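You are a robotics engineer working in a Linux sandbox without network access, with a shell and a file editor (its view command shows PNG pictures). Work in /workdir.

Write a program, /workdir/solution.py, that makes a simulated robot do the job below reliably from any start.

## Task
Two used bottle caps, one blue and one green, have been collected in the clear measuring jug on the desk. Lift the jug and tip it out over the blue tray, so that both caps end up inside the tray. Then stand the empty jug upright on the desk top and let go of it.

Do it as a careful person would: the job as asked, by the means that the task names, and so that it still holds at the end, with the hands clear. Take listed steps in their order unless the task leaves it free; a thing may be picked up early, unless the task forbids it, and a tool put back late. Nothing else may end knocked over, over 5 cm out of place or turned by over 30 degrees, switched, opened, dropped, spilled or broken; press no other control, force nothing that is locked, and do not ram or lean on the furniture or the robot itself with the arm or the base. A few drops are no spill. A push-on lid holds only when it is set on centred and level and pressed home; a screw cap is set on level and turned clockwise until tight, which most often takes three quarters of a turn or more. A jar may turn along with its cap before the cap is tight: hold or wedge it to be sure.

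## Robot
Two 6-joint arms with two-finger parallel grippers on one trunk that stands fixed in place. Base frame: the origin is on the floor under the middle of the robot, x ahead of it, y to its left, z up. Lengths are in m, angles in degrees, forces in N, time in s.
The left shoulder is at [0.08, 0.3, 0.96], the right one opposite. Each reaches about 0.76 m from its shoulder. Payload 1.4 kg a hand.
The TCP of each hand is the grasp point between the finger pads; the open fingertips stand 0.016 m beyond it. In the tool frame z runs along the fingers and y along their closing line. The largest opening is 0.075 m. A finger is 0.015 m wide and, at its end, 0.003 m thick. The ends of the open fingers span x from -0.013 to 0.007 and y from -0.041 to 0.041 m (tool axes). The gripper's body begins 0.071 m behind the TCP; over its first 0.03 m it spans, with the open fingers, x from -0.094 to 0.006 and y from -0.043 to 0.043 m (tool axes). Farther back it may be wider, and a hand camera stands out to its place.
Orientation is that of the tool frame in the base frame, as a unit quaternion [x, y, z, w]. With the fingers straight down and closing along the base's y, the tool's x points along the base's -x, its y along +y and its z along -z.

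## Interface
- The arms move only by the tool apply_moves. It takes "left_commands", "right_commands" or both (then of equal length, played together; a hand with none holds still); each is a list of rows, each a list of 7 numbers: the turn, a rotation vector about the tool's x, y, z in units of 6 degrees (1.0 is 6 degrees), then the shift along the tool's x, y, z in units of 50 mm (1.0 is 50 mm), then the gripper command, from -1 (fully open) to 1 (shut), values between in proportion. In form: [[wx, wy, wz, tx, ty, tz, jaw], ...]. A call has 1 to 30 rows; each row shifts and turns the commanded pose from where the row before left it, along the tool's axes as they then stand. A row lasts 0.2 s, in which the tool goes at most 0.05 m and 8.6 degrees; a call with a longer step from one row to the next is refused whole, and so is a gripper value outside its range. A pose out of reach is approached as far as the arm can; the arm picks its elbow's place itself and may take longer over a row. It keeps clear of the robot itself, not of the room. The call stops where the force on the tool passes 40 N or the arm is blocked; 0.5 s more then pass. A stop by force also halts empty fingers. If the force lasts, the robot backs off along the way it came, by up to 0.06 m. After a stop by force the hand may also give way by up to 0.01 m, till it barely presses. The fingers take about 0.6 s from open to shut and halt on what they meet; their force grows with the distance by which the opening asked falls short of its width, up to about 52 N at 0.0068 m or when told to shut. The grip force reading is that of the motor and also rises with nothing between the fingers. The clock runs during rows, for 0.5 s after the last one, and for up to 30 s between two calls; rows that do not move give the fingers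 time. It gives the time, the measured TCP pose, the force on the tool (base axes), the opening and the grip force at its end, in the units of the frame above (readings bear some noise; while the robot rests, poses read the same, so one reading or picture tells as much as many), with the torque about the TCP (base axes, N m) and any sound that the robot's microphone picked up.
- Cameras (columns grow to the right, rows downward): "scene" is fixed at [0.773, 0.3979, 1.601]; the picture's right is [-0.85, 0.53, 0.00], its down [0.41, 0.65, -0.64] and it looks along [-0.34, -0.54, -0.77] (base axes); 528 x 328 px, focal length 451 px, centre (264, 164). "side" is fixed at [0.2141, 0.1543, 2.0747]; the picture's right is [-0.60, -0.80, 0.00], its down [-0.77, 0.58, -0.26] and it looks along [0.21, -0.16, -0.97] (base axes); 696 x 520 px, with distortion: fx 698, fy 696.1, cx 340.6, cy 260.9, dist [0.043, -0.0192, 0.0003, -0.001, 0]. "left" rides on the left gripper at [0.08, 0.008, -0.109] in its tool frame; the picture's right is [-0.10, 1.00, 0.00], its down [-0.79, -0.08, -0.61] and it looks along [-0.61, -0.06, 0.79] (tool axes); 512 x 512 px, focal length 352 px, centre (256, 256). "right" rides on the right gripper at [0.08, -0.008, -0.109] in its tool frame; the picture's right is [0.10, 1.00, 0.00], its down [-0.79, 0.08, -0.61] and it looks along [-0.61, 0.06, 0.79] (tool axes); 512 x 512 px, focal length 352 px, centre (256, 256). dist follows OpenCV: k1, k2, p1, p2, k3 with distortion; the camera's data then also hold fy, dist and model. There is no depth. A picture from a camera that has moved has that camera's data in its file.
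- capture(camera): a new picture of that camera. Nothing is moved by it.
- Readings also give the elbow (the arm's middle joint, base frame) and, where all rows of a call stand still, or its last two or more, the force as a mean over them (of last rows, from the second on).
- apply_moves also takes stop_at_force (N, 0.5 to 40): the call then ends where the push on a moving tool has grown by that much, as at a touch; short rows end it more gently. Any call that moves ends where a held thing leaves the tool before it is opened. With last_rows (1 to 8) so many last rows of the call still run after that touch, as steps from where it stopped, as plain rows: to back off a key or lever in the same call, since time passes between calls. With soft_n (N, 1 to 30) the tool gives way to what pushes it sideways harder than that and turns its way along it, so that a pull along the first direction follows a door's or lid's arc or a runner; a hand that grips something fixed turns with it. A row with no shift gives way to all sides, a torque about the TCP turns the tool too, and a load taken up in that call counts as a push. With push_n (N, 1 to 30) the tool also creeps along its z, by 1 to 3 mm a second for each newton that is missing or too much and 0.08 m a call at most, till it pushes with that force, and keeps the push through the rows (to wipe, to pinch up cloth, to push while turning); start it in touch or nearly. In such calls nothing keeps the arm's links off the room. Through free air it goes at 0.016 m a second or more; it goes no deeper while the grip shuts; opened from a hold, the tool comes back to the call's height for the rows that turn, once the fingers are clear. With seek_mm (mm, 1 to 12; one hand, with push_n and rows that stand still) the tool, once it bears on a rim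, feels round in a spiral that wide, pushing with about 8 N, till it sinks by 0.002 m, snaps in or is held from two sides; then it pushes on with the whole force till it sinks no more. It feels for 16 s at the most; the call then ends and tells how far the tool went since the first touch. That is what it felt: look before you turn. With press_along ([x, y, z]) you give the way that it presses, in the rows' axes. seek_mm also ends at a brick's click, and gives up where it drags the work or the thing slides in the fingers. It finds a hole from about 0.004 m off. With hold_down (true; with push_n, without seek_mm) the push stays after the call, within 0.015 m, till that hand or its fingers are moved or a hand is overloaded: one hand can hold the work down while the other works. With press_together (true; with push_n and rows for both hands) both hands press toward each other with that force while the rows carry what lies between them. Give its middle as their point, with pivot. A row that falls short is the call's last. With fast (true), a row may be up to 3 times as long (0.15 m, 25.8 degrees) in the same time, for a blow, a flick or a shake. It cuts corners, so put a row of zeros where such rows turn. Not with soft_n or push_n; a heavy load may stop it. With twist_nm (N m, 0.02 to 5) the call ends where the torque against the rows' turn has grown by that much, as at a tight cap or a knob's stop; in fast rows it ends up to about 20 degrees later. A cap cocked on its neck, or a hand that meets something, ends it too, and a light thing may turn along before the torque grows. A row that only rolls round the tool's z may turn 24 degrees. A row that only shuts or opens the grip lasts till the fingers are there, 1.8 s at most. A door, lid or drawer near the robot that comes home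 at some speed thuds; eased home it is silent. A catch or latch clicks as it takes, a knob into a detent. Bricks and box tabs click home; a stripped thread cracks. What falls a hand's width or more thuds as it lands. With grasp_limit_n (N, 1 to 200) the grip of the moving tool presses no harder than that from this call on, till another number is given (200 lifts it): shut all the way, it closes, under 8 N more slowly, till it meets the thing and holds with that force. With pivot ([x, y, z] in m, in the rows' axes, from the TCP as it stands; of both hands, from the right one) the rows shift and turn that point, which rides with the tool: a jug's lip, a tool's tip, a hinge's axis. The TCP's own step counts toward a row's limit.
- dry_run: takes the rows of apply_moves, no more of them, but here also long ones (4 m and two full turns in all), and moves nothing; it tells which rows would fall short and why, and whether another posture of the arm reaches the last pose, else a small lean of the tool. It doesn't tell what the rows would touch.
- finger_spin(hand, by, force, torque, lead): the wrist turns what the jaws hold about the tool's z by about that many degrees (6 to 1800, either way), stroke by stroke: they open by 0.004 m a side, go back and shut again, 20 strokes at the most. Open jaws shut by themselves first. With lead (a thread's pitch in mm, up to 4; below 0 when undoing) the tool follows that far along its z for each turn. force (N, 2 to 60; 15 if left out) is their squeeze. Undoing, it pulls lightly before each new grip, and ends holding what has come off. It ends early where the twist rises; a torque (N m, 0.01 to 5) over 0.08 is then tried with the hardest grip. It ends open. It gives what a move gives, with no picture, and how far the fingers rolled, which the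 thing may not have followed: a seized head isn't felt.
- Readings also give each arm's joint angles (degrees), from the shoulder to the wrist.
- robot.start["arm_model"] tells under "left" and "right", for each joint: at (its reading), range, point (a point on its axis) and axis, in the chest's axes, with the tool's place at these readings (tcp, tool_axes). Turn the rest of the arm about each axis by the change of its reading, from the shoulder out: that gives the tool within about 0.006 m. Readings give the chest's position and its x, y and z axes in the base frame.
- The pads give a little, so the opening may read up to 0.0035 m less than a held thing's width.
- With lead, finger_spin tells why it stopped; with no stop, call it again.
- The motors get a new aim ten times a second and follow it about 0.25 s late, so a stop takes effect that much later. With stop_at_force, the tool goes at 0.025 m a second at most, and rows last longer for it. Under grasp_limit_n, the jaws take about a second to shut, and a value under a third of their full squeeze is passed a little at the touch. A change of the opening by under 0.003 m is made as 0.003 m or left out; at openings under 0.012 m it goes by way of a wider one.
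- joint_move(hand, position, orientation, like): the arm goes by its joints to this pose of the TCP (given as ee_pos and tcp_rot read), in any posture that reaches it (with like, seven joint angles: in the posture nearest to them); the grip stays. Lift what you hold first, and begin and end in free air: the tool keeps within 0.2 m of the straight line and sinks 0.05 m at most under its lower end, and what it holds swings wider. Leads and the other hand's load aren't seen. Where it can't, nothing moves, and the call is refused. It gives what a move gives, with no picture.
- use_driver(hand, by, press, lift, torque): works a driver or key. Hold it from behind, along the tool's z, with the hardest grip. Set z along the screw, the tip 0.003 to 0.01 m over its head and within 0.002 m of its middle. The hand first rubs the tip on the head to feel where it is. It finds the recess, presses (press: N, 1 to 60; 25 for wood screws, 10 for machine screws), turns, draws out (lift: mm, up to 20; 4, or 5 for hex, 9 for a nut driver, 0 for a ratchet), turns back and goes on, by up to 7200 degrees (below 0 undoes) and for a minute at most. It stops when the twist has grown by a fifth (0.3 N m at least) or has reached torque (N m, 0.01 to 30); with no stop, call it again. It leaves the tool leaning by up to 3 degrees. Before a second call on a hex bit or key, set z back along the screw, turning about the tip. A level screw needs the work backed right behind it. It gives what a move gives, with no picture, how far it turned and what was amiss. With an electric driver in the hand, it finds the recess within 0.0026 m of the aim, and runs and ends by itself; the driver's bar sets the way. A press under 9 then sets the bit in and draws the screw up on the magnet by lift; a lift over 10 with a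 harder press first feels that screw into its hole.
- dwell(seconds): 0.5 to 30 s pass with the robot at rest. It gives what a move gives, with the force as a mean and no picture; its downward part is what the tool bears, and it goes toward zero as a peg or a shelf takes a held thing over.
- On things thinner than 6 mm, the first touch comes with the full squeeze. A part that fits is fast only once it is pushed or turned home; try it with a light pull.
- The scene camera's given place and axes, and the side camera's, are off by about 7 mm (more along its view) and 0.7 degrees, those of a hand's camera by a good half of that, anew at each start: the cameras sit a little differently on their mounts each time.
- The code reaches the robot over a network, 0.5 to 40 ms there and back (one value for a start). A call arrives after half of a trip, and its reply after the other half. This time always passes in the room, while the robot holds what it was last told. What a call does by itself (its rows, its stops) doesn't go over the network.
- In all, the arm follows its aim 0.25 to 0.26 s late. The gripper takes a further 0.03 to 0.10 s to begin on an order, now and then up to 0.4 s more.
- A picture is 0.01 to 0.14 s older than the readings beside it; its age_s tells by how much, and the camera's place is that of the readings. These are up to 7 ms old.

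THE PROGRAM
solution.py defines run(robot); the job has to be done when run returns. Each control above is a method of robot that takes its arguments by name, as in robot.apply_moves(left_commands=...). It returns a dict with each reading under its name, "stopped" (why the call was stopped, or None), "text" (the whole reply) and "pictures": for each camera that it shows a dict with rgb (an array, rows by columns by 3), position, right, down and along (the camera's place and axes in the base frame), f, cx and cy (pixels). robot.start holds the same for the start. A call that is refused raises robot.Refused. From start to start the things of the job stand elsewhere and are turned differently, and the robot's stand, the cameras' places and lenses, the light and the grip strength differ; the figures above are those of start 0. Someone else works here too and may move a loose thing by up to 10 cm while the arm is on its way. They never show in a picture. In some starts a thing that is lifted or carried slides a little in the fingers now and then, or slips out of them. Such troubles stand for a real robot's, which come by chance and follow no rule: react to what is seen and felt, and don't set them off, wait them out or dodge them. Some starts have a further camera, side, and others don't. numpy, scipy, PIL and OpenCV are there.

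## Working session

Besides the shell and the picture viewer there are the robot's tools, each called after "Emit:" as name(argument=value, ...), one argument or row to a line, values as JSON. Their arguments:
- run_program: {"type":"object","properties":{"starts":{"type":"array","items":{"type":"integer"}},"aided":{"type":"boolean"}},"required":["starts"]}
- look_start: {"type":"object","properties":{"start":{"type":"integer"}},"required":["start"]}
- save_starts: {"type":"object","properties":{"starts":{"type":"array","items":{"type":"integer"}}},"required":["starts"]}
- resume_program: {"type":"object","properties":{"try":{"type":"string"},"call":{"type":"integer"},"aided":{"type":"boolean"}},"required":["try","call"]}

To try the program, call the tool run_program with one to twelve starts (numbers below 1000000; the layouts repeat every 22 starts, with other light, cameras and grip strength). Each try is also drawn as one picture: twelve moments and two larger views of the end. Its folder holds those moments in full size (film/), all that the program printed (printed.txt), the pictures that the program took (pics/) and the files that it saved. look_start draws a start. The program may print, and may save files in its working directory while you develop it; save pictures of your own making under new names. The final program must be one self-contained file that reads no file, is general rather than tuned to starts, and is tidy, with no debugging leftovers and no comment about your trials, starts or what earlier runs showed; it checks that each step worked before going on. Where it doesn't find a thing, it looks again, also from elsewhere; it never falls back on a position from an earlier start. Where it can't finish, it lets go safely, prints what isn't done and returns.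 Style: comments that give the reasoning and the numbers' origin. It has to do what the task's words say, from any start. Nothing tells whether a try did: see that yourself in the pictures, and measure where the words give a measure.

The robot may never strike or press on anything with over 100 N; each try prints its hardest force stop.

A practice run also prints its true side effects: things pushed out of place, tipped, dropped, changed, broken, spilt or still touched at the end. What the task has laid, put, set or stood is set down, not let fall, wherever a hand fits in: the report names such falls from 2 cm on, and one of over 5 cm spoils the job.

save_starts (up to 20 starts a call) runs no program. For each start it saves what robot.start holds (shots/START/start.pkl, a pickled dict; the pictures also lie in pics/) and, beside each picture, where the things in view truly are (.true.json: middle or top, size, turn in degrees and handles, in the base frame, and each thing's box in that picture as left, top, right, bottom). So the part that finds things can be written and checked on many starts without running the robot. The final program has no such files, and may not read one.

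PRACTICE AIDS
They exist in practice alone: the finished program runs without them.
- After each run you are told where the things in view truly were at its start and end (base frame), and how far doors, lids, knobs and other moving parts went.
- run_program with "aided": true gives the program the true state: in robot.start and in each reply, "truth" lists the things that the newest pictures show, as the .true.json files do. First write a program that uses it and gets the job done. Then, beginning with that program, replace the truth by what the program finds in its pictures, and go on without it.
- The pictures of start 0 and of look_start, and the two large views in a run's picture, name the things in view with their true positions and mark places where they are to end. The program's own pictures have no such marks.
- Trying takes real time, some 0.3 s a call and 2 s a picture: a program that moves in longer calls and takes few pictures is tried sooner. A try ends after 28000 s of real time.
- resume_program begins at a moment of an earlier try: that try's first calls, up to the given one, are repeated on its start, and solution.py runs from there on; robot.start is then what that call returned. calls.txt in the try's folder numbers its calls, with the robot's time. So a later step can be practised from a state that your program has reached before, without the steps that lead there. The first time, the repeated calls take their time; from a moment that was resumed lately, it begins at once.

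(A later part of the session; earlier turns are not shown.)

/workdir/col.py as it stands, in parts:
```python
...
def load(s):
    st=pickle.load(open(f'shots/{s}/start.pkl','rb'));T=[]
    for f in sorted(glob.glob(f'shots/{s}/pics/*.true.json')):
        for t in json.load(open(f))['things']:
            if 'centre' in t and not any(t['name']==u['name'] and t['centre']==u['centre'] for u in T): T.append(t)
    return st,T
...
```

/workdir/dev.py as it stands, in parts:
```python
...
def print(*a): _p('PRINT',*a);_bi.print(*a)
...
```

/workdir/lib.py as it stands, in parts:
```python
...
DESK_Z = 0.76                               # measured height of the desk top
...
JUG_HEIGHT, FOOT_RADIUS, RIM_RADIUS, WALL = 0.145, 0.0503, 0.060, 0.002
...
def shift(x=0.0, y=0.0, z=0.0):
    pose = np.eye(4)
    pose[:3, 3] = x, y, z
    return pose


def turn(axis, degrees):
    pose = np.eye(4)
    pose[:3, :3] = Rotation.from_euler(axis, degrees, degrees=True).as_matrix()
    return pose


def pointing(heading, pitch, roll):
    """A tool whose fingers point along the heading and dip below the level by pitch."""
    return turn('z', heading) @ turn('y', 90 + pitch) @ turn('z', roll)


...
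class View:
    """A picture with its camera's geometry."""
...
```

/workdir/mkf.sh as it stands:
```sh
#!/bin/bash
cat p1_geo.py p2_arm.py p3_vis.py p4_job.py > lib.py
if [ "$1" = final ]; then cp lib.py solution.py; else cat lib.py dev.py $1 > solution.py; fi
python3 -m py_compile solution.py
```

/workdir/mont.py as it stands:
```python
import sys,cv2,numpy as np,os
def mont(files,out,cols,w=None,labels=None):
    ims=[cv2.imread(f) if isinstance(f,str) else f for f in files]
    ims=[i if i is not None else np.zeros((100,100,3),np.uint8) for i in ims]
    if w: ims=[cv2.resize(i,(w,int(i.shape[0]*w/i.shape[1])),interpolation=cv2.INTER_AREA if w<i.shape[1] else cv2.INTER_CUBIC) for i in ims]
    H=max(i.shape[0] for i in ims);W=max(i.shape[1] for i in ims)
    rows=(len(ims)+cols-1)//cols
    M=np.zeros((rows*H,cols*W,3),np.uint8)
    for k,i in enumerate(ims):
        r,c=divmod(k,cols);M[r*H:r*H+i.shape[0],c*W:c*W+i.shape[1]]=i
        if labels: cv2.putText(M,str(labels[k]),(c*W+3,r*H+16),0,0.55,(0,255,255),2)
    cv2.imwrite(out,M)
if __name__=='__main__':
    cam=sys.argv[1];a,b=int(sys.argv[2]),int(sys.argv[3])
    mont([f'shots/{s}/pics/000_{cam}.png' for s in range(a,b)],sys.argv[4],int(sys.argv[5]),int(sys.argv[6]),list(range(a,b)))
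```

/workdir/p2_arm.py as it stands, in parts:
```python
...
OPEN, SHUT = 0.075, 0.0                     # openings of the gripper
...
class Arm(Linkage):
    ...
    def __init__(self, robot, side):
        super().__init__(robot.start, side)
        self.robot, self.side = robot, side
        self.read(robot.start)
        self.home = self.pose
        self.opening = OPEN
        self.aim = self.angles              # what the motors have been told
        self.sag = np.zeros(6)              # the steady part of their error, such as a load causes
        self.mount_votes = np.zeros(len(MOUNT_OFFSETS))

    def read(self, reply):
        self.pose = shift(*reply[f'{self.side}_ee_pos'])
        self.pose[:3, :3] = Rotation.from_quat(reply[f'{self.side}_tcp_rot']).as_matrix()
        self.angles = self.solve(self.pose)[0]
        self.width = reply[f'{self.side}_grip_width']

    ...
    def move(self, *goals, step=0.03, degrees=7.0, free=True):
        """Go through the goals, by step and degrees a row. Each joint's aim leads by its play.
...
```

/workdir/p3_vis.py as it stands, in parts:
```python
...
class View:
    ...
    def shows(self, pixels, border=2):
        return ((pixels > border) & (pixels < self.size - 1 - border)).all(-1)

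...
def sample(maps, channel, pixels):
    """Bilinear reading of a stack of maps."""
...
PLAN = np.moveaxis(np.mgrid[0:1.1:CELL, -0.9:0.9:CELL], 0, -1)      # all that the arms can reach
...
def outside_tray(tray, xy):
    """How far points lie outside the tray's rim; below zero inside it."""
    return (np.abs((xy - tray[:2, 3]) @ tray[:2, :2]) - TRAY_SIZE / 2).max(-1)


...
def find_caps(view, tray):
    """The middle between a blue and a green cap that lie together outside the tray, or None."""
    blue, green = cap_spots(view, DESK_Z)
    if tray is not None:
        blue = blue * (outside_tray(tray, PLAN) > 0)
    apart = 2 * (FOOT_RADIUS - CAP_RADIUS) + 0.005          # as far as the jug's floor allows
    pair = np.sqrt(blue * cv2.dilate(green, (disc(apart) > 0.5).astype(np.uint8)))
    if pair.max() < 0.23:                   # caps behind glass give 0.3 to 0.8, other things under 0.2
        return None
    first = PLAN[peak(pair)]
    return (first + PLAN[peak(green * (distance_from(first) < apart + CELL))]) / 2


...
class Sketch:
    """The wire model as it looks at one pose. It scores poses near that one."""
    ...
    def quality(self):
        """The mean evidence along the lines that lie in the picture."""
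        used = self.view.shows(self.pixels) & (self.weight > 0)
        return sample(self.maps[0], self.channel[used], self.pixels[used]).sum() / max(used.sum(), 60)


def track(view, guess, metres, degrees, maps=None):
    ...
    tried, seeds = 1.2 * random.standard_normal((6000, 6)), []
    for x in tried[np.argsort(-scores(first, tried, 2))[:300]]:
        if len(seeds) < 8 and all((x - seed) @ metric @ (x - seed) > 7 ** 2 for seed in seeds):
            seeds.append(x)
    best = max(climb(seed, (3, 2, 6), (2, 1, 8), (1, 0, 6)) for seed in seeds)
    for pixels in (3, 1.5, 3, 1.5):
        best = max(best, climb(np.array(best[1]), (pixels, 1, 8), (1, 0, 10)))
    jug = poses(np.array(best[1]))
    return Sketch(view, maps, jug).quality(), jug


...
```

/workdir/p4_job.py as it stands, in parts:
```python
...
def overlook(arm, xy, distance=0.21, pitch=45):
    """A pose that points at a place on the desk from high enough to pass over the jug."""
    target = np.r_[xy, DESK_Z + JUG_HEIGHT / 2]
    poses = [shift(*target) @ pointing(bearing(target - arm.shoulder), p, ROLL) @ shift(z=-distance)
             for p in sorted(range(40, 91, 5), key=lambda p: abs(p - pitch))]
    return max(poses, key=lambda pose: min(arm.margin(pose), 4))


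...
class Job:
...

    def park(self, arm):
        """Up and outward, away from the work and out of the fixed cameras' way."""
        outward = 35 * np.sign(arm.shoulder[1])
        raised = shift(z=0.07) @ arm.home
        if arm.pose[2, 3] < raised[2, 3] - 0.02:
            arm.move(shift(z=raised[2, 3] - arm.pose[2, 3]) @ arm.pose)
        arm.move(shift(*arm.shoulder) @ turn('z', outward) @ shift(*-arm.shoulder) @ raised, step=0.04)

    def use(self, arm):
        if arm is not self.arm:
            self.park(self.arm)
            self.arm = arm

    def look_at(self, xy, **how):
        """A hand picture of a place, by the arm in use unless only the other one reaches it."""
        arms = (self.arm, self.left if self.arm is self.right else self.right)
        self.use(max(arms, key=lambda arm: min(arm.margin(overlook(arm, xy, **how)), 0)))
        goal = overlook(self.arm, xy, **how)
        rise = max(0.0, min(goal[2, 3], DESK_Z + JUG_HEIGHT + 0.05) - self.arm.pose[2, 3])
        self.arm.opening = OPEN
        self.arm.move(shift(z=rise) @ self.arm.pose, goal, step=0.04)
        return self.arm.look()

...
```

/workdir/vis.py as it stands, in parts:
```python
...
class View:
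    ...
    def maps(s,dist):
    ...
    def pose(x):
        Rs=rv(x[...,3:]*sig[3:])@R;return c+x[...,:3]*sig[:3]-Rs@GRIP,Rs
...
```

```bash
cd /workdir && python3 - <<'E'
s=open('p3_vis.py').read()
s=s.replace('''        """The mean evidence along the lines that lie in the picture."""
        used = self.view.shows(self.pixels) & (self.weight > 0)
        return sample(self.maps[0], self.channel[used], self.pixels[used]).sum() / max(used.sum(), 60)
''','''        """The mean evidence along the lines, where they are in the picture and not blanked out."""
        evidence = sample(self.maps[0], self.channel, self.pixels)[self.weight > 0]
        return evidence.sum() / max(np.count_nonzero(evidence), 25)
''')
s=s.replace('''    return Sketch(view, maps, jug).quality(), jug
''','''    # The round body fits at any heading, so the handle has to convince by itself.
    return min(Sketch(view, maps, jug, [part]).quality() for part in (body_lines, handle_lines)), jug
''')
s=s.replace('''        blue = blue * (outside_tray(tray, PLAN) > 0)
''','''        blue, green = (spots * (outside_tray(tray, PLAN) > 0.01) for spots in (blue, green))
''')
open('p3_vis.py','w').write(s)
s=open('p4_job.py').read()
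a=s.index('    def park(');b=s.index('    def use(')
s=s[:a]+'''    def travel(self, arm, goal):
        """A long move: first straight up, until the fingertips pass over the jug."""
        rise = max(0.0, DESK_Z + JUG_HEIGHT + 0.05 - arm.pose[2, 3])
        arm.move(shift(z=rise) @ arm.pose, goal, step=0.04)

    def park(self, arm):
        """Drawn in and turned outward: clear of the work and out of the fixed cameras' way."""
        outward = turn('z', 35 * np.sign(arm.shoulder[1]))
        self.travel(arm, shift(*arm.shoulder) @ outward @ shift(0.28, 0, 0.08) @ pointing(0, 55, 0))

'''+s[b:]
s=s.replace('''        goal = overlook(self.arm, xy, **how)
        rise = max(0.0, min(goal[2, 3], DESK_Z + JUG_HEIGHT + 0.05) - self.arm.pose[2, 3])
        self.arm.opening = OPEN
        self.arm.move(shift(z=rise) @ self.arm.pose, goal, step=0.04)
''','''        self.arm.opening = OPEN
        self.travel(self.arm, overlook(self.arm, xy, **how))
''')
open('p4_job.py','w').write(s)
s=open('p2_arm.py').read()
s=s.replace("        self.home = self.pose\n","")
open('p2_arm.py','w').write(s)
E
cat > sm.py <<'E'
import sys,glob,re
for d in sorted(glob.glob(f'runs/{sys.argv[1]}*'),key=lambda d:(d[:8],int(d.split('start')[1].split('_')[0]))):
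    L=open(d+'/trace.txt').read().split('\n')
    q=lambda k:' '.join(re.search(r' q(-?[\d.]+)',l).group(1).replace('0.','.') for l in L if 'track '+k in l)
    g=[re.search(r'TCP (\[.*?\]).*roll(-?\d+) w([\d.]+)',l).groups() for l in L if 'track see_grip' in l]
    g=[f"{[round(float(x)) for x in a[1:-1].split()]}r{r}w{w}".replace(' ','') for a,r,w in g]
    print(d[5:],'L',q('locate'),'| F',q('follow'),'| G',q('see_grip'),'| B',q('back_out'),'|',g[0] if g else '',g[-1] if g else '',[l[7:] for l in L if ('PRINT' in l and 'Done:' not in l) or ('!!' in l and 'None' not in l) or 'Error' in l] or '')
E
./mkf.sh
```

```text
(no output)
```

Emit:
run_program(
  starts=[44,45,46,47,48,49,50,51,52,53,54,55],
)

```text
start 44: the program ran to its end; ended at 82 s after 49 calls; force stops 0; side effects: none; picture: runs/014_start44/film.png
truly, at the start (base frame, m): measuring jug middle [0.721, -0.014, 0.833], turned -90.0 degrees; plastic tray middle [0.452, -0.026, 0.782], turned -7.0 degrees; used bottle cap middle [0.74, -0.02, 0.77], turned -90.0 degrees; used bottle cap middle [0.7, 0.02, 0.771], turned -90.0 degrees; plaster flake middle [0.659, 0.038, 0.761], turned -90.0 degrees; desk bin pedal middle [0.749, 0.52, 0.789], turned to -0.0 degrees (shut 0.0, open 10.0)
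truly, at the end (base frame, m): measuring jug middle [0.751, -0.081, 0.832], turned -89.0 degrees; plastic tray middle [0.452, -0.026, 0.782], turned -7.0 degrees; used bottle cap middle [0.485, 0.004, 0.769], turned -29.0 degrees; used bottle cap middle [0.392, -0.009, 0.769], turned 54.0 degrees; kitchen scale tare button middle [0.604, -0.725, 0.929], slid to -0.0 (shut 0.0, open 0.002)
truly, parts that move: desk bin pedal turns from 0 (shut) to 10 (open) degrees: -0 at the start, -0 to -0 on the way, -0 at the end; hand soap bottle pump slides from 0 (shut) to 13 (open) mm: -0 at the start, -0 to -0 on the way, -0 at the end; green spray bottle trigger turns from 0 (shut) to 20 (open) degrees: -0 at the start, -0 to -0 on the way, -0 at the end; kitchen scale tare button slides from 0 (shut) to 2 (open) mm: -0 at the start, -0 to -0 on the way, -0 at the end
Done: both caps are in the tray and the empty jug stands on the desk.

start 45: the program ran to its end; ended at 78 s after 47 calls; force stops 0; side effects: none; picture: runs/014_start45/film.png
truly, at the start (base frame, m): measuring jug middle [0.721, -0.014, 0.833], turned -90.0 degrees; plastic tray middle [0.445, 0.015, 0.782], turned -173.0 degrees; used bottle cap middle [0.74, -0.02, 0.77], turned -90.0 degrees; used bottle cap middle [0.7, 0.02, 0.771], turned -90.0 degrees; grey desk top [0.78, 0.45, 0.76], turned -90.0 degrees; plaster flake middle [0.659, 0.038, 0.761], turned -90.0 degrees; desk bin pedal middle [0.749, 0.52, 0.789], turned to -0.0 degrees (shut 0.0, open 10.0); plaster flake middle [0.698, -0.012, 0.76], turned -13.0 degrees
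truly, at the end (base frame, m): measuring jug middle [0.745, -0.063, 0.832], turned -82.0 degrees; plastic tray middle [0.445, 0.015, 0.782], turned -173.0 degrees; used bottle cap middle [0.454, 0.095, 0.769], turned 46.0 degrees; used bottle cap middle [0.414, 0.086, 0.769], turned 155.0 degrees; grey desk top [0.78, 0.45, 0.76], turned -90.0 degrees; kitchen scale tare button middle [0.604, -0.725, 0.929], slid to -0.0 (shut 0.0, open 0.002)
truly, parts that move: desk bin pedal turns from 0 (shut) to 10 (open) degrees: -0 at the start, -0 to -0 on the way, -0 at the end; hand soap bottle pump slides from 0 (shut) to 13 (open) mm: -0 at the start, -0 to -0 on the way, -0 at the end; kitchen scale tare button slides from 0 (shut) to 2 (open) mm: -0 at the start, -0 to -0 on the way, -0 at the end
Done: both caps are in the tray and the empty jug stands on the desk.

start 46: the program ran to its end; ended at 172 s after 82 calls; force stops 0; side effects: jug was dropped, not set down; picture: runs/014_start46/film.png
truly, at the start (base frame, m): measuring jug middle [0.721, 0.036, 0.833], turned -90.0 degrees; plastic tray middle [0.482, -0.022, 0.782], turned 77.0 degrees; used bottle cap middle [0.74, 0.03, 0.77], turned -90.0 degrees; used bottle cap middle [0.7, 0.07, 0.771], turned -90.0 degrees; plaster flake middle [0.659, 0.088, 0.761], turned -90.0 degrees; plaster flake middle [0.698, 0.038, 0.76], turned -13.0 degrees; kitchen scale middle [0.69, -0.62, 0.919], turned -90.0 degrees
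truly, at the end (base frame, m): measuring jug middle [0.7, -0.015, 0.832], turned 114.0 degrees; plastic tray middle [0.482, -0.022, 0.782], turned 77.0 degrees; used bottle cap middle [0.47, -0.082, 0.769], turned -49.0 degrees; used bottle cap middle [0.5, -0.128, 0.769], turned 70.0 degrees; kitchen scale tare button middle [0.604, -0.675, 0.929], slid to -0.0 (shut 0.0, open 0.002); kitchen scale middle [0.69, -0.62, 0.919], turned -90.0 degrees
truly, parts that move: hand soap bottle pump slides from 0 (shut) to 13 (open) mm: -0 at the start, -0 to -0 on the way, -0 at the end; kitchen scale tare button slides from 0 (shut) to 2 (open) mm: -0 at the start, -0 to -0 on the way, -0 at the end
Setback: the hold on the handle is not firm (opening 19.2 mm).
Setback: the arm was stopped: stopped in row 11 (right hand): the held thing left the tool; the commanded pose is now the measured one.
Setback: the jug is not to be seen standing on the desk.
Done: both caps are in the tray and the empty jug stands on the desk.

start 47: the program ran to its end; ended at 79 s after 47 calls; force stops 0; side effects: none; picture: runs/014_start47/film.png
truly, at the start (base frame, m): measuring jug middle [0.771, -0.014, 0.833], turned -90.0 degrees; plastic tray middle [0.489, 0.014, 0.782], turned 96.0 degrees; used bottle cap middle [0.79, -0.02, 0.77], turned -90.0 degrees; used bottle cap middle [0.75, 0.02, 0.771], turned -90.0 degrees; plaster flake middle [0.709, 0.038, 0.761], turned -90.0 degrees
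truly, at the end (base frame, m): measuring jug middle [0.801, -0.082, 0.832], turned -80.0 degrees; plastic tray middle [0.489, 0.014, 0.782], turned 96.0 degrees; used bottle cap middle [0.504, 0.064, 0.769], turned 97.0 degrees; used bottle cap middle [0.486, 0.094, 0.769], turned -13.0 degrees
truly, parts that move: hand soap bottle pump slides from 0 (shut) to 13 (open) mm: -0 at the start, -0 to -0 on the way, -0 at the end; green spray bottle trigger turns from 0 (shut) to 20 (open) degrees: -0 at the start, -0 to -0 on the way, -0 at the end
Done: both caps are in the tray and the empty jug stands on the desk.

start 48: the program ran to its end; ended at 77 s after 47 calls; force stops 0; side effects: none; picture: runs/014_start48/film.png
truly, at the start (base frame, m): measuring jug middle [0.671, -0.014, 0.833], turned -90.0 degrees; plastic tray middle [0.416, 0.079, 0.782], turned -135.0 degrees; used bottle cap middle [0.69, -0.02, 0.77], turned -90.0 degrees; used bottle cap middle [0.65, 0.02, 0.771], turned -90.0 degrees; plaster flake middle [0.609, 0.038, 0.761], turned -90.0 degrees; desk bin pedal middle [0.699, 0.52, 0.789], turned to -0.0 degrees (shut 0.0, open 10.0); plaster flake middle [0.648, -0.012, 0.76], turned -13.0 degrees; pedal bin middle [0.765, 0.52, 0.916], turned -90.0 degrees; kitchen scale middle [0.64, -0.67, 0.919], turned -90.0 degrees
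truly, at the end (base frame, m): measuring jug middle [0.699, -0.088, 0.832], turned -88.0 degrees; plastic tray middle [0.416, 0.079, 0.782], turned -135.0 degrees; used bottle cap middle [0.352, 0.093, 0.769], turned -61.0 degrees; used bottle cap middle [0.372, 0.047, 0.769], turned -83.0 degrees; kitchen scale tare button middle [0.554, -0.725, 0.929], slid to -0.0 (shut 0.0, open 0.002); kitchen scale middle [0.64, -0.67, 0.919], turned -90.0 degrees
truly, parts that move: desk bin pedal turns from 0 (shut) to 10 (open) degrees: -0 at the start, -0 to -0 on the way, -0 at the end; hand soap bottle pump slides from 0 (shut) to 13 (open) mm: -0 at the start, -0 to -0 on the way, -0 at the end; green spray bottle trigger turns from 0 (shut) to 20 (open) degrees: -0 at the start, -0 to -0 on the way, -0 at the end; kitchen scale tare button slides from 0 (shut) to 2 (open) mm: -0 at the start, -0 to -0 on the way, -0 at the end
Done: both caps are in the tray and the empty jug stands on the desk.

start 49: the program ran to its end; ended at 81 s after 48 calls; force stops 0; side effects: none; picture: runs/014_start49/film.png
truly, at the start (base frame, m): measuring jug middle [0.771, -0.014, 0.833], turned -90.0 degrees; plastic tray middle [0.512, -0.054, 0.782], turned -121.0 degrees; used bottle cap middle [0.79, -0.02, 0.77], turned -90.0 degrees; used bottle cap middle [0.75, 0.02, 0.771], turned -90.0 degrees; plaster flake middle [0.709, 0.038, 0.761], turned -90.0 degrees
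truly, at the end (base frame, m): measuring jug middle [0.802, -0.069, 0.832], turned -91.0 degrees; plastic tray middle [0.512, -0.054, 0.782], turned -121.0 degrees; used bottle cap middle [0.499, 0.066, 0.769], turned -94.0 degrees; used bottle cap middle [0.499, 0.025, 0.769], turned -143.0 degrees
truly, parts that move: hand soap bottle pump slides from 0 (shut) to 13 (open) mm: -0 at the start, -0 to -0 on the way, -0 at the end
Done: both caps are in the tray and the empty jug stands on the desk.

start 50: the program ran to its end; ended at 80 s after 47 calls; force stops 0; side effects: none; picture: runs/014_start50/film.png
truly, at the start (base frame, m): measuring jug middle [0.721, -0.014, 0.833], turned -90.0 degrees; plastic tray middle [0.458, 0.065, 0.782], turned 94.0 degrees; used bottle cap middle [0.74, -0.02, 0.77], turned -90.0 degrees; used bottle cap middle [0.7, 0.02, 0.771], turned -90.0 degrees; plaster flake middle [0.659, 0.038, 0.761], turned -90.0 degrees; desk bin pedal middle [0.749, 0.52, 0.789], turned to -0.0 degrees (shut 0.0, open 10.0)
truly, at the end (base frame, m): measuring jug middle [0.754, -0.089, 0.832], turned -87.0 degrees; plastic tray middle [0.458, 0.065, 0.782], turned 94.0 degrees; used bottle cap middle [0.533, 0.116, 0.769], turned 139.0 degrees; used bottle cap middle [0.377, 0.096, 0.769], turned 52.0 degrees; kitchen scale tare button middle [0.604, -0.725, 0.929], slid to -0.0 (shut 0.0, open 0.002)
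truly, parts that move: desk bin pedal turns from 0 (shut) to 10 (open) degrees: -0 at the start, -0 to -0 on the way, -0 at the end; hand soap bottle pump slides from 0 (shut) to 13 (open) mm: -0 at the start, -0 to -0 on the way, -0 at the end; kitchen scale tare button slides from 0 (shut) to 2 (open) mm: -0 at the start, -0 to -0 on the way, -0 at the end
Done: both caps are in the tray and the empty jug stands on the desk.

start 51: the program ran to its end; ended at 77 s after 47 calls; force stops 0; side effects: none; picture: runs/014_start51/film.png
truly, at the start (base frame, m): measuring jug middle [0.721, 0.036, 0.833], turned -90.0 degrees; plastic tray middle [0.443, 0.114, 0.782], turned -77.0 degrees; used bottle cap middle [0.74, 0.03, 0.77], turned -90.0 degrees; used bottle cap middle [0.7, 0.07, 0.771], turned -90.0 degrees; grey desk top [0.78, 0.5, 0.76], turned -90.0 degrees; plaster flake middle [0.659, 0.088, 0.761], turned -90.0 degrees; plaster flake middle [0.732, 0.103, 0.761], turned 64.0 degrees
truly, at the end (base frame, m): measuring jug middle [0.771, -0.038, 0.832], turned -90.0 degrees; plastic tray middle [0.443, 0.114, 0.782], turned -77.0 degrees; used bottle cap middle [0.492, 0.23, 0.778], turned -137.0 degrees; used bottle cap middle [0.393, 0.064, 0.769], turned 17.0 degrees; grey desk top [0.78, 0.5, 0.76], turned -90.0 degrees; kitchen scale tare button middle [0.604, -0.675, 0.929], slid to -0.0 (shut 0.0, open 0.002); kitchen scale middle [0.69, -0.62, 0.919], turned -90.0 degrees
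truly, parts that move: hand soap bottle pump slides from 0 (shut) to 13 (open) mm: -0 at the start, -0 to -0 on the way, -0 at the end; kitchen scale tare button slides from 0 (shut) to 2 (open) mm: -0 at the start, -0 to -0 on the way, -0 at the end
Done: both caps are in the tray and the empty jug stands on the desk.

start 52: the program ran to its end; ended at 80 s after 47 calls; force stops 0; side effects: none; picture: runs/014_start52/film.png
truly, at the start (base frame, m): measuring jug middle [0.499, -0.52, 0.833], turned -135.0 degrees; plastic tray middle [0.395, -0.308, 0.782], turned 60.0 degrees; used bottle cap middle [0.509, -0.537, 0.77], turned -135.0 degrees; used bottle cap middle [0.509, -0.481, 0.771], turned -135.0 degrees; grey desk top [0.87, -0.233, 0.76], turned -135.0 degrees; plaster flake middle [0.485, -0.502, 0.76], turned -58.0 degrees; plaster flake middle [0.493, -0.439, 0.761], turned -135.0 degrees; plaster flake middle [0.566, -0.548, 0.761], turned 96.0 degrees
truly, at the end (base frame, m): measuring jug middle [0.46, -0.602, 0.832], turned -133.0 degrees; plastic tray middle [0.395, -0.308, 0.782], turned 60.0 degrees; used bottle cap middle [0.409, -0.322, 0.769], turned -166.0 degrees; used bottle cap middle [0.406, -0.237, 0.769], turned -6.0 degrees; grey desk top [0.87, -0.233, 0.76], turned -135.0 degrees; plaster flake middle [0.485, -0.502, 0.76], turned -58.0 degrees; plaster flake middle [0.493, -0.439, 0.761], turned -135.0 degrees; plaster flake middle [0.555, -0.48, 0.761], turned 19.0 degrees; plaster flake middle [0.566, -0.548, 0.761], turned 96.0 degrees
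truly, parts that move: hand soap bottle pump slides from 0 (shut) to 13 (open) mm: -0 at the start, -0 to -0 on the way, -0 at the end; right desk drawer slides from 0 (shut) to 310 (open) mm: 0 at the start, 0 to 0 on the way, 0 at the end
Done: both caps are in the tray and the empty jug stands on the desk.

start 53: the program ran to its end; ended at 81 s after 47 calls; force stops 0; side effects: none; picture: runs/014_start53/film.png
truly, at the start (base frame, m): measuring jug middle [0.671, 0.036, 0.833], turned -90.0 degrees; plastic tray middle [0.408, -0.096, 0.782], turned 174.0 degrees; used bottle cap middle [0.69, 0.03, 0.77], turned -90.0 degrees; used bottle cap middle [0.65, 0.07, 0.771], turned -90.0 degrees; grey desk top [0.73, 0.5, 0.76], turned -90.0 degrees; plaster flake middle [0.609, 0.088, 0.761], turned -90.0 degrees; kitchen scale middle [0.64, -0.62, 0.919], turned -90.0 degrees; desk bin pedal middle [0.699, 0.57, 0.789], turned to -0.0 degrees (shut 0.0, open 10.0); plaster flake middle [0.737, 0.063, 0.761], turned 141.0 degrees
truly, at the end (base frame, m): measuring jug middle [0.707, -0.033, 0.832], turned -90.0 degrees; plastic tray middle [0.408, -0.096, 0.782], turned 174.0 degrees; used bottle cap middle [0.352, -0.011, 0.769], turned 133.0 degrees; used bottle cap middle [0.333, -0.111, 0.769], turned 173.0 degrees; grey desk top [0.73, 0.5, 0.76], turned -90.0 degrees; kitchen scale tare button middle [0.554, -0.675, 0.929], slid to -0.0 (shut 0.0, open 0.002); kitchen scale middle [0.64, -0.62, 0.919], turned -90.0 degrees
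truly, parts that move: desk bin pedal turns from 0 (shut) to 10 (open) degrees: -0 at the start, -0 to -0 on the way, -0 at the end; hand soap bottle pump slides from 0 (shut) to 13 (open) mm: -0 at the start, -0 to -0 on the way, -0 at the end; kitchen scale tare button slides from 0 (shut) to 2 (open) mm: -0 at the start, -0 to -0 on the way, -0 at the end
Done: both caps are in the tray and the empty jug stands on the desk.

start 54: the program ran to its end; ended at 77 s after 47 calls; force stops 0; side effects: none; picture: runs/014_start54/film.png
truly, at the start (base frame, m): measuring jug middle [0.671, 0.036, 0.833], turned -90.0 degrees; plastic tray middle [0.397, 0.14, 0.782], turned 82.0 degrees; used bottle cap middle [0.69, 0.03, 0.77], turned -90.0 degrees; used bottle cap middle [0.65, 0.07, 0.771], turned -90.0 degrees; grey desk top [0.73, 0.5, 0.76], turned -90.0 degrees; plaster flake middle [0.609, 0.088, 0.761], turned -90.0 degrees; desk bin pedal middle [0.699, 0.57, 0.789], turned to -0.0 degrees (shut 0.0, open 10.0); plaster flake middle [0.737, 0.063, 0.761], turned 141.0 degrees
truly, at the end (base frame, m): measuring jug middle [0.706, -0.023, 0.832], turned -89.0 degrees; plastic tray middle [0.397, 0.14, 0.782], turned 82.0 degrees; used bottle cap middle [0.378, 0.231, 0.769], turned -44.0 degrees; used bottle cap middle [0.358, 0.124, 0.769], turned -69.0 degrees; grey desk top [0.73, 0.5, 0.76], turned -90.0 degrees; kitchen scale tare button middle [0.554, -0.675, 0.929], slid to -0.0 (shut 0.0, open 0.002); kitchen scale middle [0.64, -0.62, 0.919], turned -90.0 degrees
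truly, parts that move: desk bin pedal turns from 0 (shut) to 10 (open) degrees: -0 at the start, -0 to -0 on the way, -0 at the end; hand soap bottle pump slides from 0 (shut) to 13 (open) mm: -0 at the start, -0 to -0 on the way, -0 at the end; kitchen scale tare button slides from 0 (shut) to 2 (open) mm: -0 at the start, -0 to -0 on the way, -0 at the end
Done: both caps are in the tray and the empty jug stands on the desk.

start 55: the program ran to its end; ended at 77 s after 47 calls; force stops 0; side effects: none; picture: runs/014_start55/film.png
truly, at the start (base frame, m): measuring jug middle [0.721, -0.014, 0.833], turned -90.0 degrees; plastic tray middle [0.456, 0.071, 0.782], turned 180.0 degrees; used bottle cap middle [0.74, -0.02, 0.77], turned -90.0 degrees; used bottle cap middle [0.7, 0.02, 0.771], turned -90.0 degrees; grey desk top [0.78, 0.45, 0.76], turned -90.0 degrees; plaster flake middle [0.659, 0.038, 0.761], turned -90.0 degrees; desk bin pedal middle [0.749, 0.52, 0.789], turned to -0.0 degrees (shut 0.0, open 10.0); plaster flake middle [0.698, -0.012, 0.76], turned -13.0 degrees
truly, at the end (base frame, m): measuring jug middle [0.745, -0.075, 0.832], turned -89.0 degrees; plastic tray middle [0.456, 0.071, 0.782], turned 180.0 degrees; used bottle cap middle [0.426, 0.148, 0.769], turned 44.0 degrees; used bottle cap middle [0.377, 0.079, 0.769], turned -177.0 degrees; grey desk top [0.78, 0.45, 0.76], turned -90.0 degrees; kitchen scale tare button middle [0.604, -0.725, 0.929], slid to -0.0 (shut 0.0, open 0.002)
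truly, parts that move: desk bin pedal turns from 0 (shut) to 10 (open) degrees: -0 at the start, -0 to -0 on the way, -0 at the end; hand soap bottle pump slides from 0 (shut) to 13 (open) mm: -0 at the start, -0 to -0 on the way, -0 at the end; kitchen scale tare button slides from 0 (shut) to 2 (open) mm: -0 at the start, -0 to -0 on the way, -0 at the end
Done: both caps are in the tray and the empty jug stands on the desk.
```

```bash
cd /workdir && python3 sm.py 014 && grep -v "locate\|find_" runs/014_start46/trace.txt | cut -c1-200 | sed -n 14,50p
```

```text
014_start44 L .65 .64 .19 .64 .27 .64 | F .65 .56 .70 .66 .77 .67 | G .52 .51 .38 | B .59 | [74,-4,135]r100w12.2 [74,-3,133]r100w12.0 
014_start45 L .62 .61 .20 .63 .19 .27 | F .57 .45 .65 .66 .56 | G .26 .27 .32 | B .52 | [74,-3,135]r98w11.8 [74,-2,135]r98w11.8 
014_start46 L .71 .71 .70 .66 .65 .17 .19 .19 .25 .23 .21 .19 .31 .25 .12 .16 .34 .13 .09 .11 .07 .20 .20 .23 .24 .19 .23 .24 .19 .16 .23 .24 .17 .49 .21 .10 | F .68 .55 .71 .70 .73 .81 .68 .63 .59 .66 .70 .66 .67 | G .44 .48 .24 .42 .39 | B .57 | [74,-2,135]r100w12.2 [74,-3,134]r97w11.1 ['PRINT Setback: the hold on the handle is not firm (opening 19.2 mm).', '   !! [] stopped in row 11 (right hand): the held thing left the tool; the commanded pose is now the measured one', 'PRINT Setback: the arm was stopped: stopped in row 11 (right hand): the held thing left the tool; the commanded pose is now the measured one.', 'PRINT Setback: the jug is not to be seen standing on the desk.']
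014_start47 L .78 .78 .78 .72 .23 .29 | F .75 .64 .83 .76 .76 | G .55 .54 .50 | B .65 | [74,-3,135]r99w12.0 [80,-1,135]r95w9.9 
014_start48 L .69 .69 .68 .63 .27 .63 | F .69 .70 .75 .79 .67 | G .42 .50 .33 | B .57 | [74,-3,134]r99w12.0 [73,-3,134]r99w12.0 
014_start49 L .70 .69 .18 .69 .17 .18 | F .64 .51 .73 .73 .63 | G .38 .34 .45 | B .38 | [74,-4,135]r95w10.9 [73,-4,133]r95w10.7 
014_start50 L .75 .75 .75 .73 .73 .22 | F .71 .68 .72 .75 .65 | G .38 .35 .40 | B .56 | [74,-3,135]r100w12.2 [73,-4,135]r98w11.5 
014_start51 L .67 .68 .67 .68 .68 .20 | F .64 .54 .77 .77 .64 | G .61 .62 .44 | B .54 | [74,-2,135]r99w12.0 [74,-3,134]r98w11.8 
014_start52 L .64 .64 .20 .65 .65 .22 | F .61 .49 .69 .68 .49 | G .54 .56 .58 | B .42 | [75,-1,136]r100w12.6 [79,1,135]r102w12.2 
014_start53 L .63 .63 .62 .56 .55 .22 | F .63 .55 .67 .73 .69 | G .53 .48 .35 | B .58 | [73,-3,135]r97w11.5 [73,-4,134]r97w11.3 
014_start54 L .71 .71 .69 .67 .66 .11 | F .67 .58 .77 .79 .69 | G .41 .44 .46 | B .45 | [73,-4,135]r100w12.2 [72,-4,135]r96w10.9 
014_start55 L .60 .60 .17 .63 .18 .11 | F .61 .47 .75 .71 .59 | G .44 .40 .30 | B .47 | [74,-2,136]r100w12.4 [72,-5,135]r100w12.3 
  26.0    track follow<take<empty_jug q0.73 [716.1  49.7 751.2] h-91 l4.3 d [-0.1 -0.2  0.1] [-0.8 -0.  -1.1] TCP [ 76.8 -35.8 139.9] yaw84 pit-1 roll100 w41.0 
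  29.0 #16 move take<empty_jug<work r [700.9 -17.4 891.7] err [0.3 0.3 2.8] [-0.3 -0.3  0.1] sag [-0.1 -0.2 -0.5  0.1  0.2  0.1] m20 w41.0
  29.0    track follow<take<empty_jug q0.81 [716.5  47.7 751. ] h-91 l4.3 d [-0.4  0.2 -0.4] [ 1.  -2.5 -0.5] TCP [ 74.5 -18.8 138.3] yaw84 pit-1 roll100 w41.0 
  32.1 #18 move take<empty_jug<work r [718.8 -20.2 890.7] err [0.9 0.7 3.1] [-0.4  0.4  0.3] sag [-0.1 -0.2 -0.3  0.3  0.   0.1] m16 w41.0
  32.1    track follow<take<empty_jug q0.68 [716.8  48.8 751.6] h-91 l4.3 d [-0.3  0.1  0.2] [1.1 0.6 0.5] TCP [ 77.1  -1.4 137.6] yaw84 pit-1 roll100 w41.0 
  35.1    track see_grip<check_hold<take q0.44 [715.7  45.5 751.8] h-89 l4.4 d [0.5 0.4 1.9] [ 0.9 -2.8  3. ] TCP [ 74.   -2.2 134.8] yaw82 pit-0 roll100 w12.2 
  37.9 #22 move carry<take<empty_jug r [718.8 -16.6 925.9] err [ -2.4  -1.6 -26.1] [ 3.1 -0.3 -2.8] sag [ 0.  -1.1 -0.7 -1.4 -0.2  0.4] m16 w12.2
  37.9    track see_grip<check_hold<take q0.48 [706.5  41.8 758.3] h-91 l8.2 d [ 0.1  0.1 -0.1] [ 0.4  0.1 -0.2] TCP [ 74.1  -2.7 135. ] yaw82 pit-0 roll100 w12.2 
  40.9 #24 move carry<take<empty_jug r [718.3 -16.7 974.1] err [-0.3 -0.9 -3.9] [ 0.7 -0.2 -0.9] sag [ 0.  -1.  -0.9 -1.8 -0.1  0.7] m17 w19.2
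  40.9 PRINT Setback: the hold on the handle is not firm (opening 19.2 mm).
  40.9    track see_grip<set_down<let_go q0.24 [717.2  36.  817.5] h-95 l12.0 d [-4.4 -4.9 -4.4] [ 8.5  2.  -8.1] TCP [ 78.3 -11.7 141.1] yaw87 pit-4 roll105 w19.2 
  43.7 #26 move carry<set_down<let_go r [718.3 -16.7 911.1] err [-0.7  1.3 -2.4] [ 0.5  0.1 -0.5] sag [-0.  -1.  -1.  -2.3 -0.1  0.9] m16 w11.9
  45.1 #27 move carry<set_down<let_go r [718.3 -16.7 891.1] err [ 2.  -1.7  9.1] [-0.8 -0.2  0.5] sag [-0.  -1.  -1.  -2.3 -0.1  0.9] m15 w11.9
  46.7 #28 move carry<set_down<let_go r [718.3 -16.7 883.1] err [ 1.1  2.4 13.3] [-1.5  0.2  1.7] sag [-0.1 -0.2 -0.3  0.3  0.   0.1] m15 w11.9
  48.5 #29 move carry<set_down<let_go r [718.3 -16.7 875.1] err [ 2.7 -0.2 20.1] [-2.   0.2  2.3] sag [-0.1 -0.2 -0.3  0.3  0.   0.1] m14 w11.9
  49.9    track back_out<let_go<work q0.57 [716.4  50.7 751.1] h-85 l4.2 d [-2.1 -1.9  6.3] [ 4.2  2.5 -5.1] TCP [ 76.7  -6.9 134.8] yaw76 pit-1 roll101 w41.0 
  53.0 #32 move back_out<let_go<work r [692.4 -20.5 891.8] err [ 1.1 -1.5  0.1] [ 0.  -0.1  0.3] sag [ 0.1 -0.2 -0.2  0.2  0.   0. ] m20 w41.0
  55.0 #33 move back_out<let_go<work r [598.7  -1.5 944.4] err [-0.9  0.9  3.5] [-0.3  0.2 -0.3] sag [ 0.  -0.  -0.2  0.2 -0.   0.3] m16 w41.0
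  57.4 #36 move travel<look_at<survey r [600.8   1.2 981. ] err [-1.   0.4 -2.2] [ 0.5 -0.1  0.2] sag [-0.1 -0.1 -0.2 -0.   0.1  0. ] m16 w75.1
  57.4    holds_a_cap True
  57.4    plan_pour (295, 0)
  62.9 #38 move take<empty_jug<work r [603.4 -23.4 942.4] err [0.3 0.6 1.7] [-0.4  0.1  0. ] sag [-0.1 -0.1 -0.2  0.2  0.1  0. ] m22 w75.1
  62.9    track follow<take<empty_jug q0.63 [725.8  38.2 751.5] h-81 l4.2 d [-0.4 -0.5 -2. ] [-0.7 -2.4 -3.2] TCP [  55.7 -129.5  189.4] yaw106 pit24 roll100 w75.1 [ 4. -1. -3.]
  66.7 #40 move take<empty_jug<work r [665.7 -34.  902.3] err [-1.1 -0.3 -0.6] [0.5 0.2 0.2] sag [-0.   0.2 -0.4 -0.3 -0.3 -0.1] m21 w41.0
  66.7    track follow<take<empty_jug q0.59 [722.9  40.  750.7] h-82 l4.1 d [-1.   0.2 -0.4] [-1.   1.6 -1. ] TCP [ 75.4 -70.5 145.1] yaw99 pit9 roll100 w41.0 
  69.8 #42 move take<empty_jug<work r [699.  -31.6 891.2] err [-0.8 -1.2 -0.5] [ 0.1 -0.2 -0.1] sag [-0.   0.4 -0.9 -0.3 -0.2 -0. ] m22 w41.0
  69.8    track follow<take<empty_jug q0.66 [719.1  45.5 749.4] h-83 l4.1 d [-0.7  0.2 -0.9] [-3.2  5.1 -1.6] TCP [ 84.2 -34.3 135.2] yaw85 pit-1 roll100 w41.0 
  72.4 #44 move take<empty_jug<work r [695.6 -25.9 890.1] err [0.8 0.3 1.5] [-0.4  0.   0.2] sag [-0.   0.3 -0.7  0.  -0.2 -0.1] m21 w41.0
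  72.4    track follow<take<empty_jug q0.70 [718.5  45.9 750.3] h-83 l4.0 d [-0.4  0.2  0. ] [ 0.4 -0.1  0.7] TCP [ 76.7 -35.6 135.7] yaw84 pit-1 roll100 w41.0 
  75.2 #46 move take<empty_jug<work r [713.8 -23.7 890.4] err [ 1.2 -0.4 -0.9] [-0.3 -0.1  0.3] sag [ 0.   0.  -0.4  0.3 -0.1 -0.1] m20 w41.0
  75.2    track follow<take<empty_jug q0.66 [720.3  43.2 750.1] h-83 l4.0 d [ 0.2 -0.1 -0.3] [ 0.9 -2.6 -0. ] TCP [ 74.9 -17.5 134.4] yaw84 pit-0 roll100 w41.0 
  77.8 #48 move take<empty_jug<work r [731.6 -24.1 889.8] err [-0.2  1.   0. ] [-0.  -0.1 -0.2] sag [-0.1  0.  -0.4  0.3  0.1 -0. ] m15 w41.0
  77.8    track follow<take<empty_jug q0.67 [718.3  44.8 751.1] h-82 l4.1 d [-0.5  0.2  0.5] [-0.   1.3  0.7] TCP [ 77.3  -1.3 134.3] yaw83 pit-1 roll100 w41.0 
  80.9    track see_grip<check_hold<take q0.42 [706.5  47.5 754.7] h-77 l4.7 d [-2.   3.2  5.3] [ 0.7 -1.5 -0. ] TCP [ 75.5  -2.  134.5] yaw78 pit-3 roll97 w11.1 
  83.5 #52 move carry<take<empty_jug r [730.5 -21.5 924.9] err [ -1.   -1.8 -24.3] [ 2.7 -0.2 -2.4] sag [-0.  -1.1 -0.7 -1.3  0.1  0.5] m15 w11.1
  83.5    track see_grip<check_hold<take q0.39 [711.9  36.2 760.6] h-82 l7.6 d [ 0.1 -0.2  0.2] [ 1.5 -1.   0.6] TCP [ 74.3  -3.2 133.9] yaw78 pit-3 roll97 w11.1 
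  86.4 #54 move carry<take<empty_jug r [729.  -20.4 972.3] err [ 0.7  0.1 -1.7] [ 0.6  0.1 -0.4] sag [ 0.  -1.1 -0.5 -1.8 -0.   0.6] m16 w12.7
```

View /workdir/runs/014_start46/film.png

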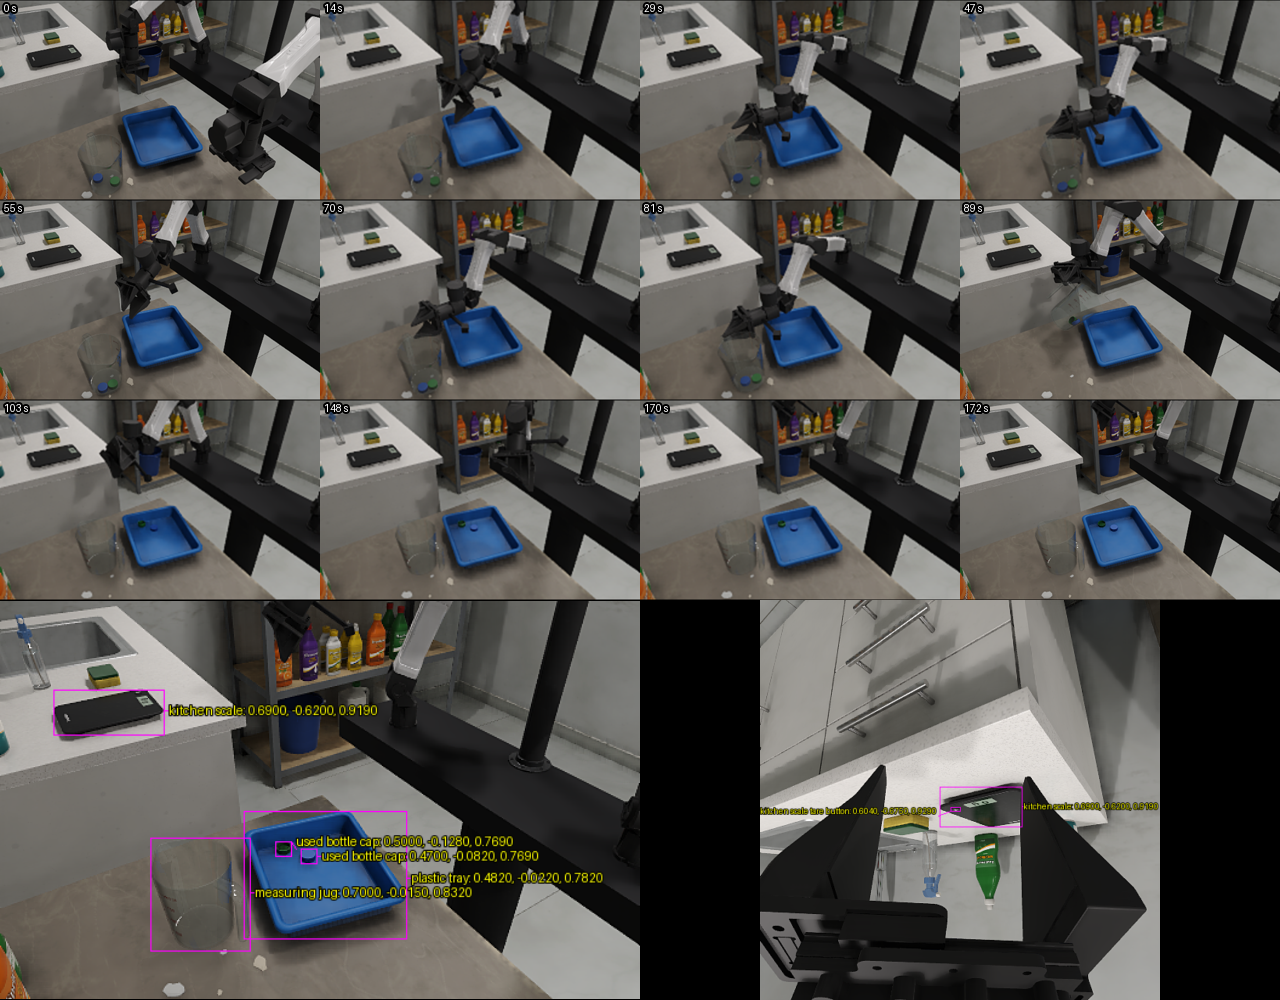

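```bash
cd /workdir && grep -v "locate\|find_" runs/014_start46/trace.txt | cut -c1-200 | sed -n 50,68p; cat > lv.py <<'E'
import sys,pickle,glob,cv2
from lib import *
from mont import mont
def show(d,t0,t1,cams,fit=True):
    ims=[];lab=[]
    for e in pickle.load(open(glob.glob(f'runs/{d}')[0]+'/log.pkl','rb')):
        if t0<=e['t']<=t1 and e['cam'] in cams:
            v=View(e['pic']);im=np.clip(v.rgb[...,::-1]*120/np.percentile(v.rgb.mean(2),70),0,255).astype(np.uint8).copy()
            if 'fit' in e and fit:
                v.position=e['pos']
                for u,w in np.clip(Sketch(v,None,e['fit']).pixels,-9,999): cv2.circle(im,(int(u),int(w)),1,(0,255,255),-1)
            ims.append(im);lab.append(f"{d[-3:]} {e['t']:.0f}s w{e['w']*1000:.1f} q{e.get('q',0):.2f}")
    return ims,lab
if __name__=='__main__':
    ims,lab=show(sys.argv[1],float(sys.argv[2]),float(sys.argv[3]),sys.argv[4].split(','))
    mont(ims,'v/a.png',int(sys.argv[5]),int(sys.argv[6]),lab)
E
python3 - <<'E'
from lv import *
a,b=show('014_start46',35,41,['right']);c,d=show('014_start46',80,100,['right','scene','side'])
mont(a+c,'v/a.png',4,480,b+d)
E
```

```text
  86.4 #54 move carry<take<empty_jug r [729.  -20.4 972.3] err [ 0.7  0.1 -1.7] [ 0.6  0.1 -0.4] sag [ 0.  -1.1 -0.5 -1.8 -0.   0.6] m16 w12.7
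  86.4    plan_pour (320, -10)
  88.5 #55 move carry<pour<empty_jug r [ 612.7 -146.7  976.9] err [-0.2 -1.6  4.4] [-0.2 -0.1 -0.1] sag [ 0.1 -0.8 -0.6 -2.1 -0.1  0.6] m19 w11.6
  91.0 #58 move carry<tip_to<pour r [ 590.2 -119.9 1015.4] err [-0.2  1.   3.7] [-0.4  0.1  0.6] sag [ 0.1 -0.7 -0.3 -2.2 -0.3 -0.2] m31 w11.6
  92.8    !! ['heard: thud, thud'] None
  92.8 #59 move carry<tip_to<pour r [534.  -53.  977.7] err [-2.2 -0.3 -1.8] [0.2 0.6 0.6] sag [ 0.1 -0.5 -0.5 -2.9 -0.2 -0.6] m24 w11.3
  96.9 #60 move carry<tip_to<pour r [470.7  22.5 959.1] err [-0.1  0.1 -1.7] [-0.  -0.2  0.7] sag [ 0.2 -0.7 -0.5 -2.5 -0.5 -1.3] m21 w11.3
 101.6    !! [] stopped in row 11 (right hand): the held thing left the tool; the commanded pose is now the measured one
 101.6 #62 move carry<tip_to<pour r [ 612.7 -146.7  966.9] err [-30.1  37.8  61.4] [ -4.1   1.8 -54.6] sag [0. 0. 0. 0. 0. 0.] m19 w0.0
 101.6 PRINT Setback: the arm was stopped: stopped in row 11 (right hand): the held thing left the tool; the commanded pose is now the measured one.
 104.5 #64 move let_go<work<run r [ 537.5 -148.  1061.9] err [ 0.9 -1.6  2.5] [-0.1 -0.1 -0.5] sag [-0.   0.1 -0.   0.2  0.   0.4] m31 w41.3
 108.9 #67 move travel<look_at<survey r [ 478.5 -197.7  981. ] err [ 0.2 -1.5 -4.7] [ 1.  -0.4  0.4] sag [ 0.  -0.2  0.1 -0.2  0.1  0.2] m24 w75.1
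 140.8 #69 move travel<look_at<places_for_jug r [ 402.2 -109.9 1058.8] err [-2.  -0.   2.7] [-0.5  0.4  0.1] sag [ 0.1  0.1 -0.3  0.  -0.3  0.2] m25 w75.1
 143.5 #71 move travel<look_at<places_for_jug r [ 323.7 -300.  1058.8] err [ 0.6 -0.7  3. ] [-0.4 -0.3  0. ] sag [0.1 0.2 0.2 0.  0.  0. ] m30 w75.1
 148.4 #73 move travel<look_at<places_for_jug r [ 406.9  124.7 1058.8] err [-1.9  0.1 -8.1] [ 0.8 -0.1  0.1] sag [-0.   0.1 -0.9  0.4  0.1 -0.1] m22 w75.1
 148.4 PRINT Setback: the jug is not to be seen standing on the desk.
 152.7 #77 move travel<look_at<survey r [ 478.5 -197.7  981. ] err [2.9 0.4 1.1] [ 0.1 -0.1 -0.3] sag [-0.1 -0.2  0.1 -0.   0.2  0. ] m24 w75.1
 152.7    holds_a_cap False
 169.9 #79 move travel<park<missing_caps r [ 289.6 -460.5 1040. ] err [-0.3 -0.2  2.5] [-0.  -0.7 -0. ] sag [-0.   0.   0.1  0.   0.1  0.1] m35 w75.1
```

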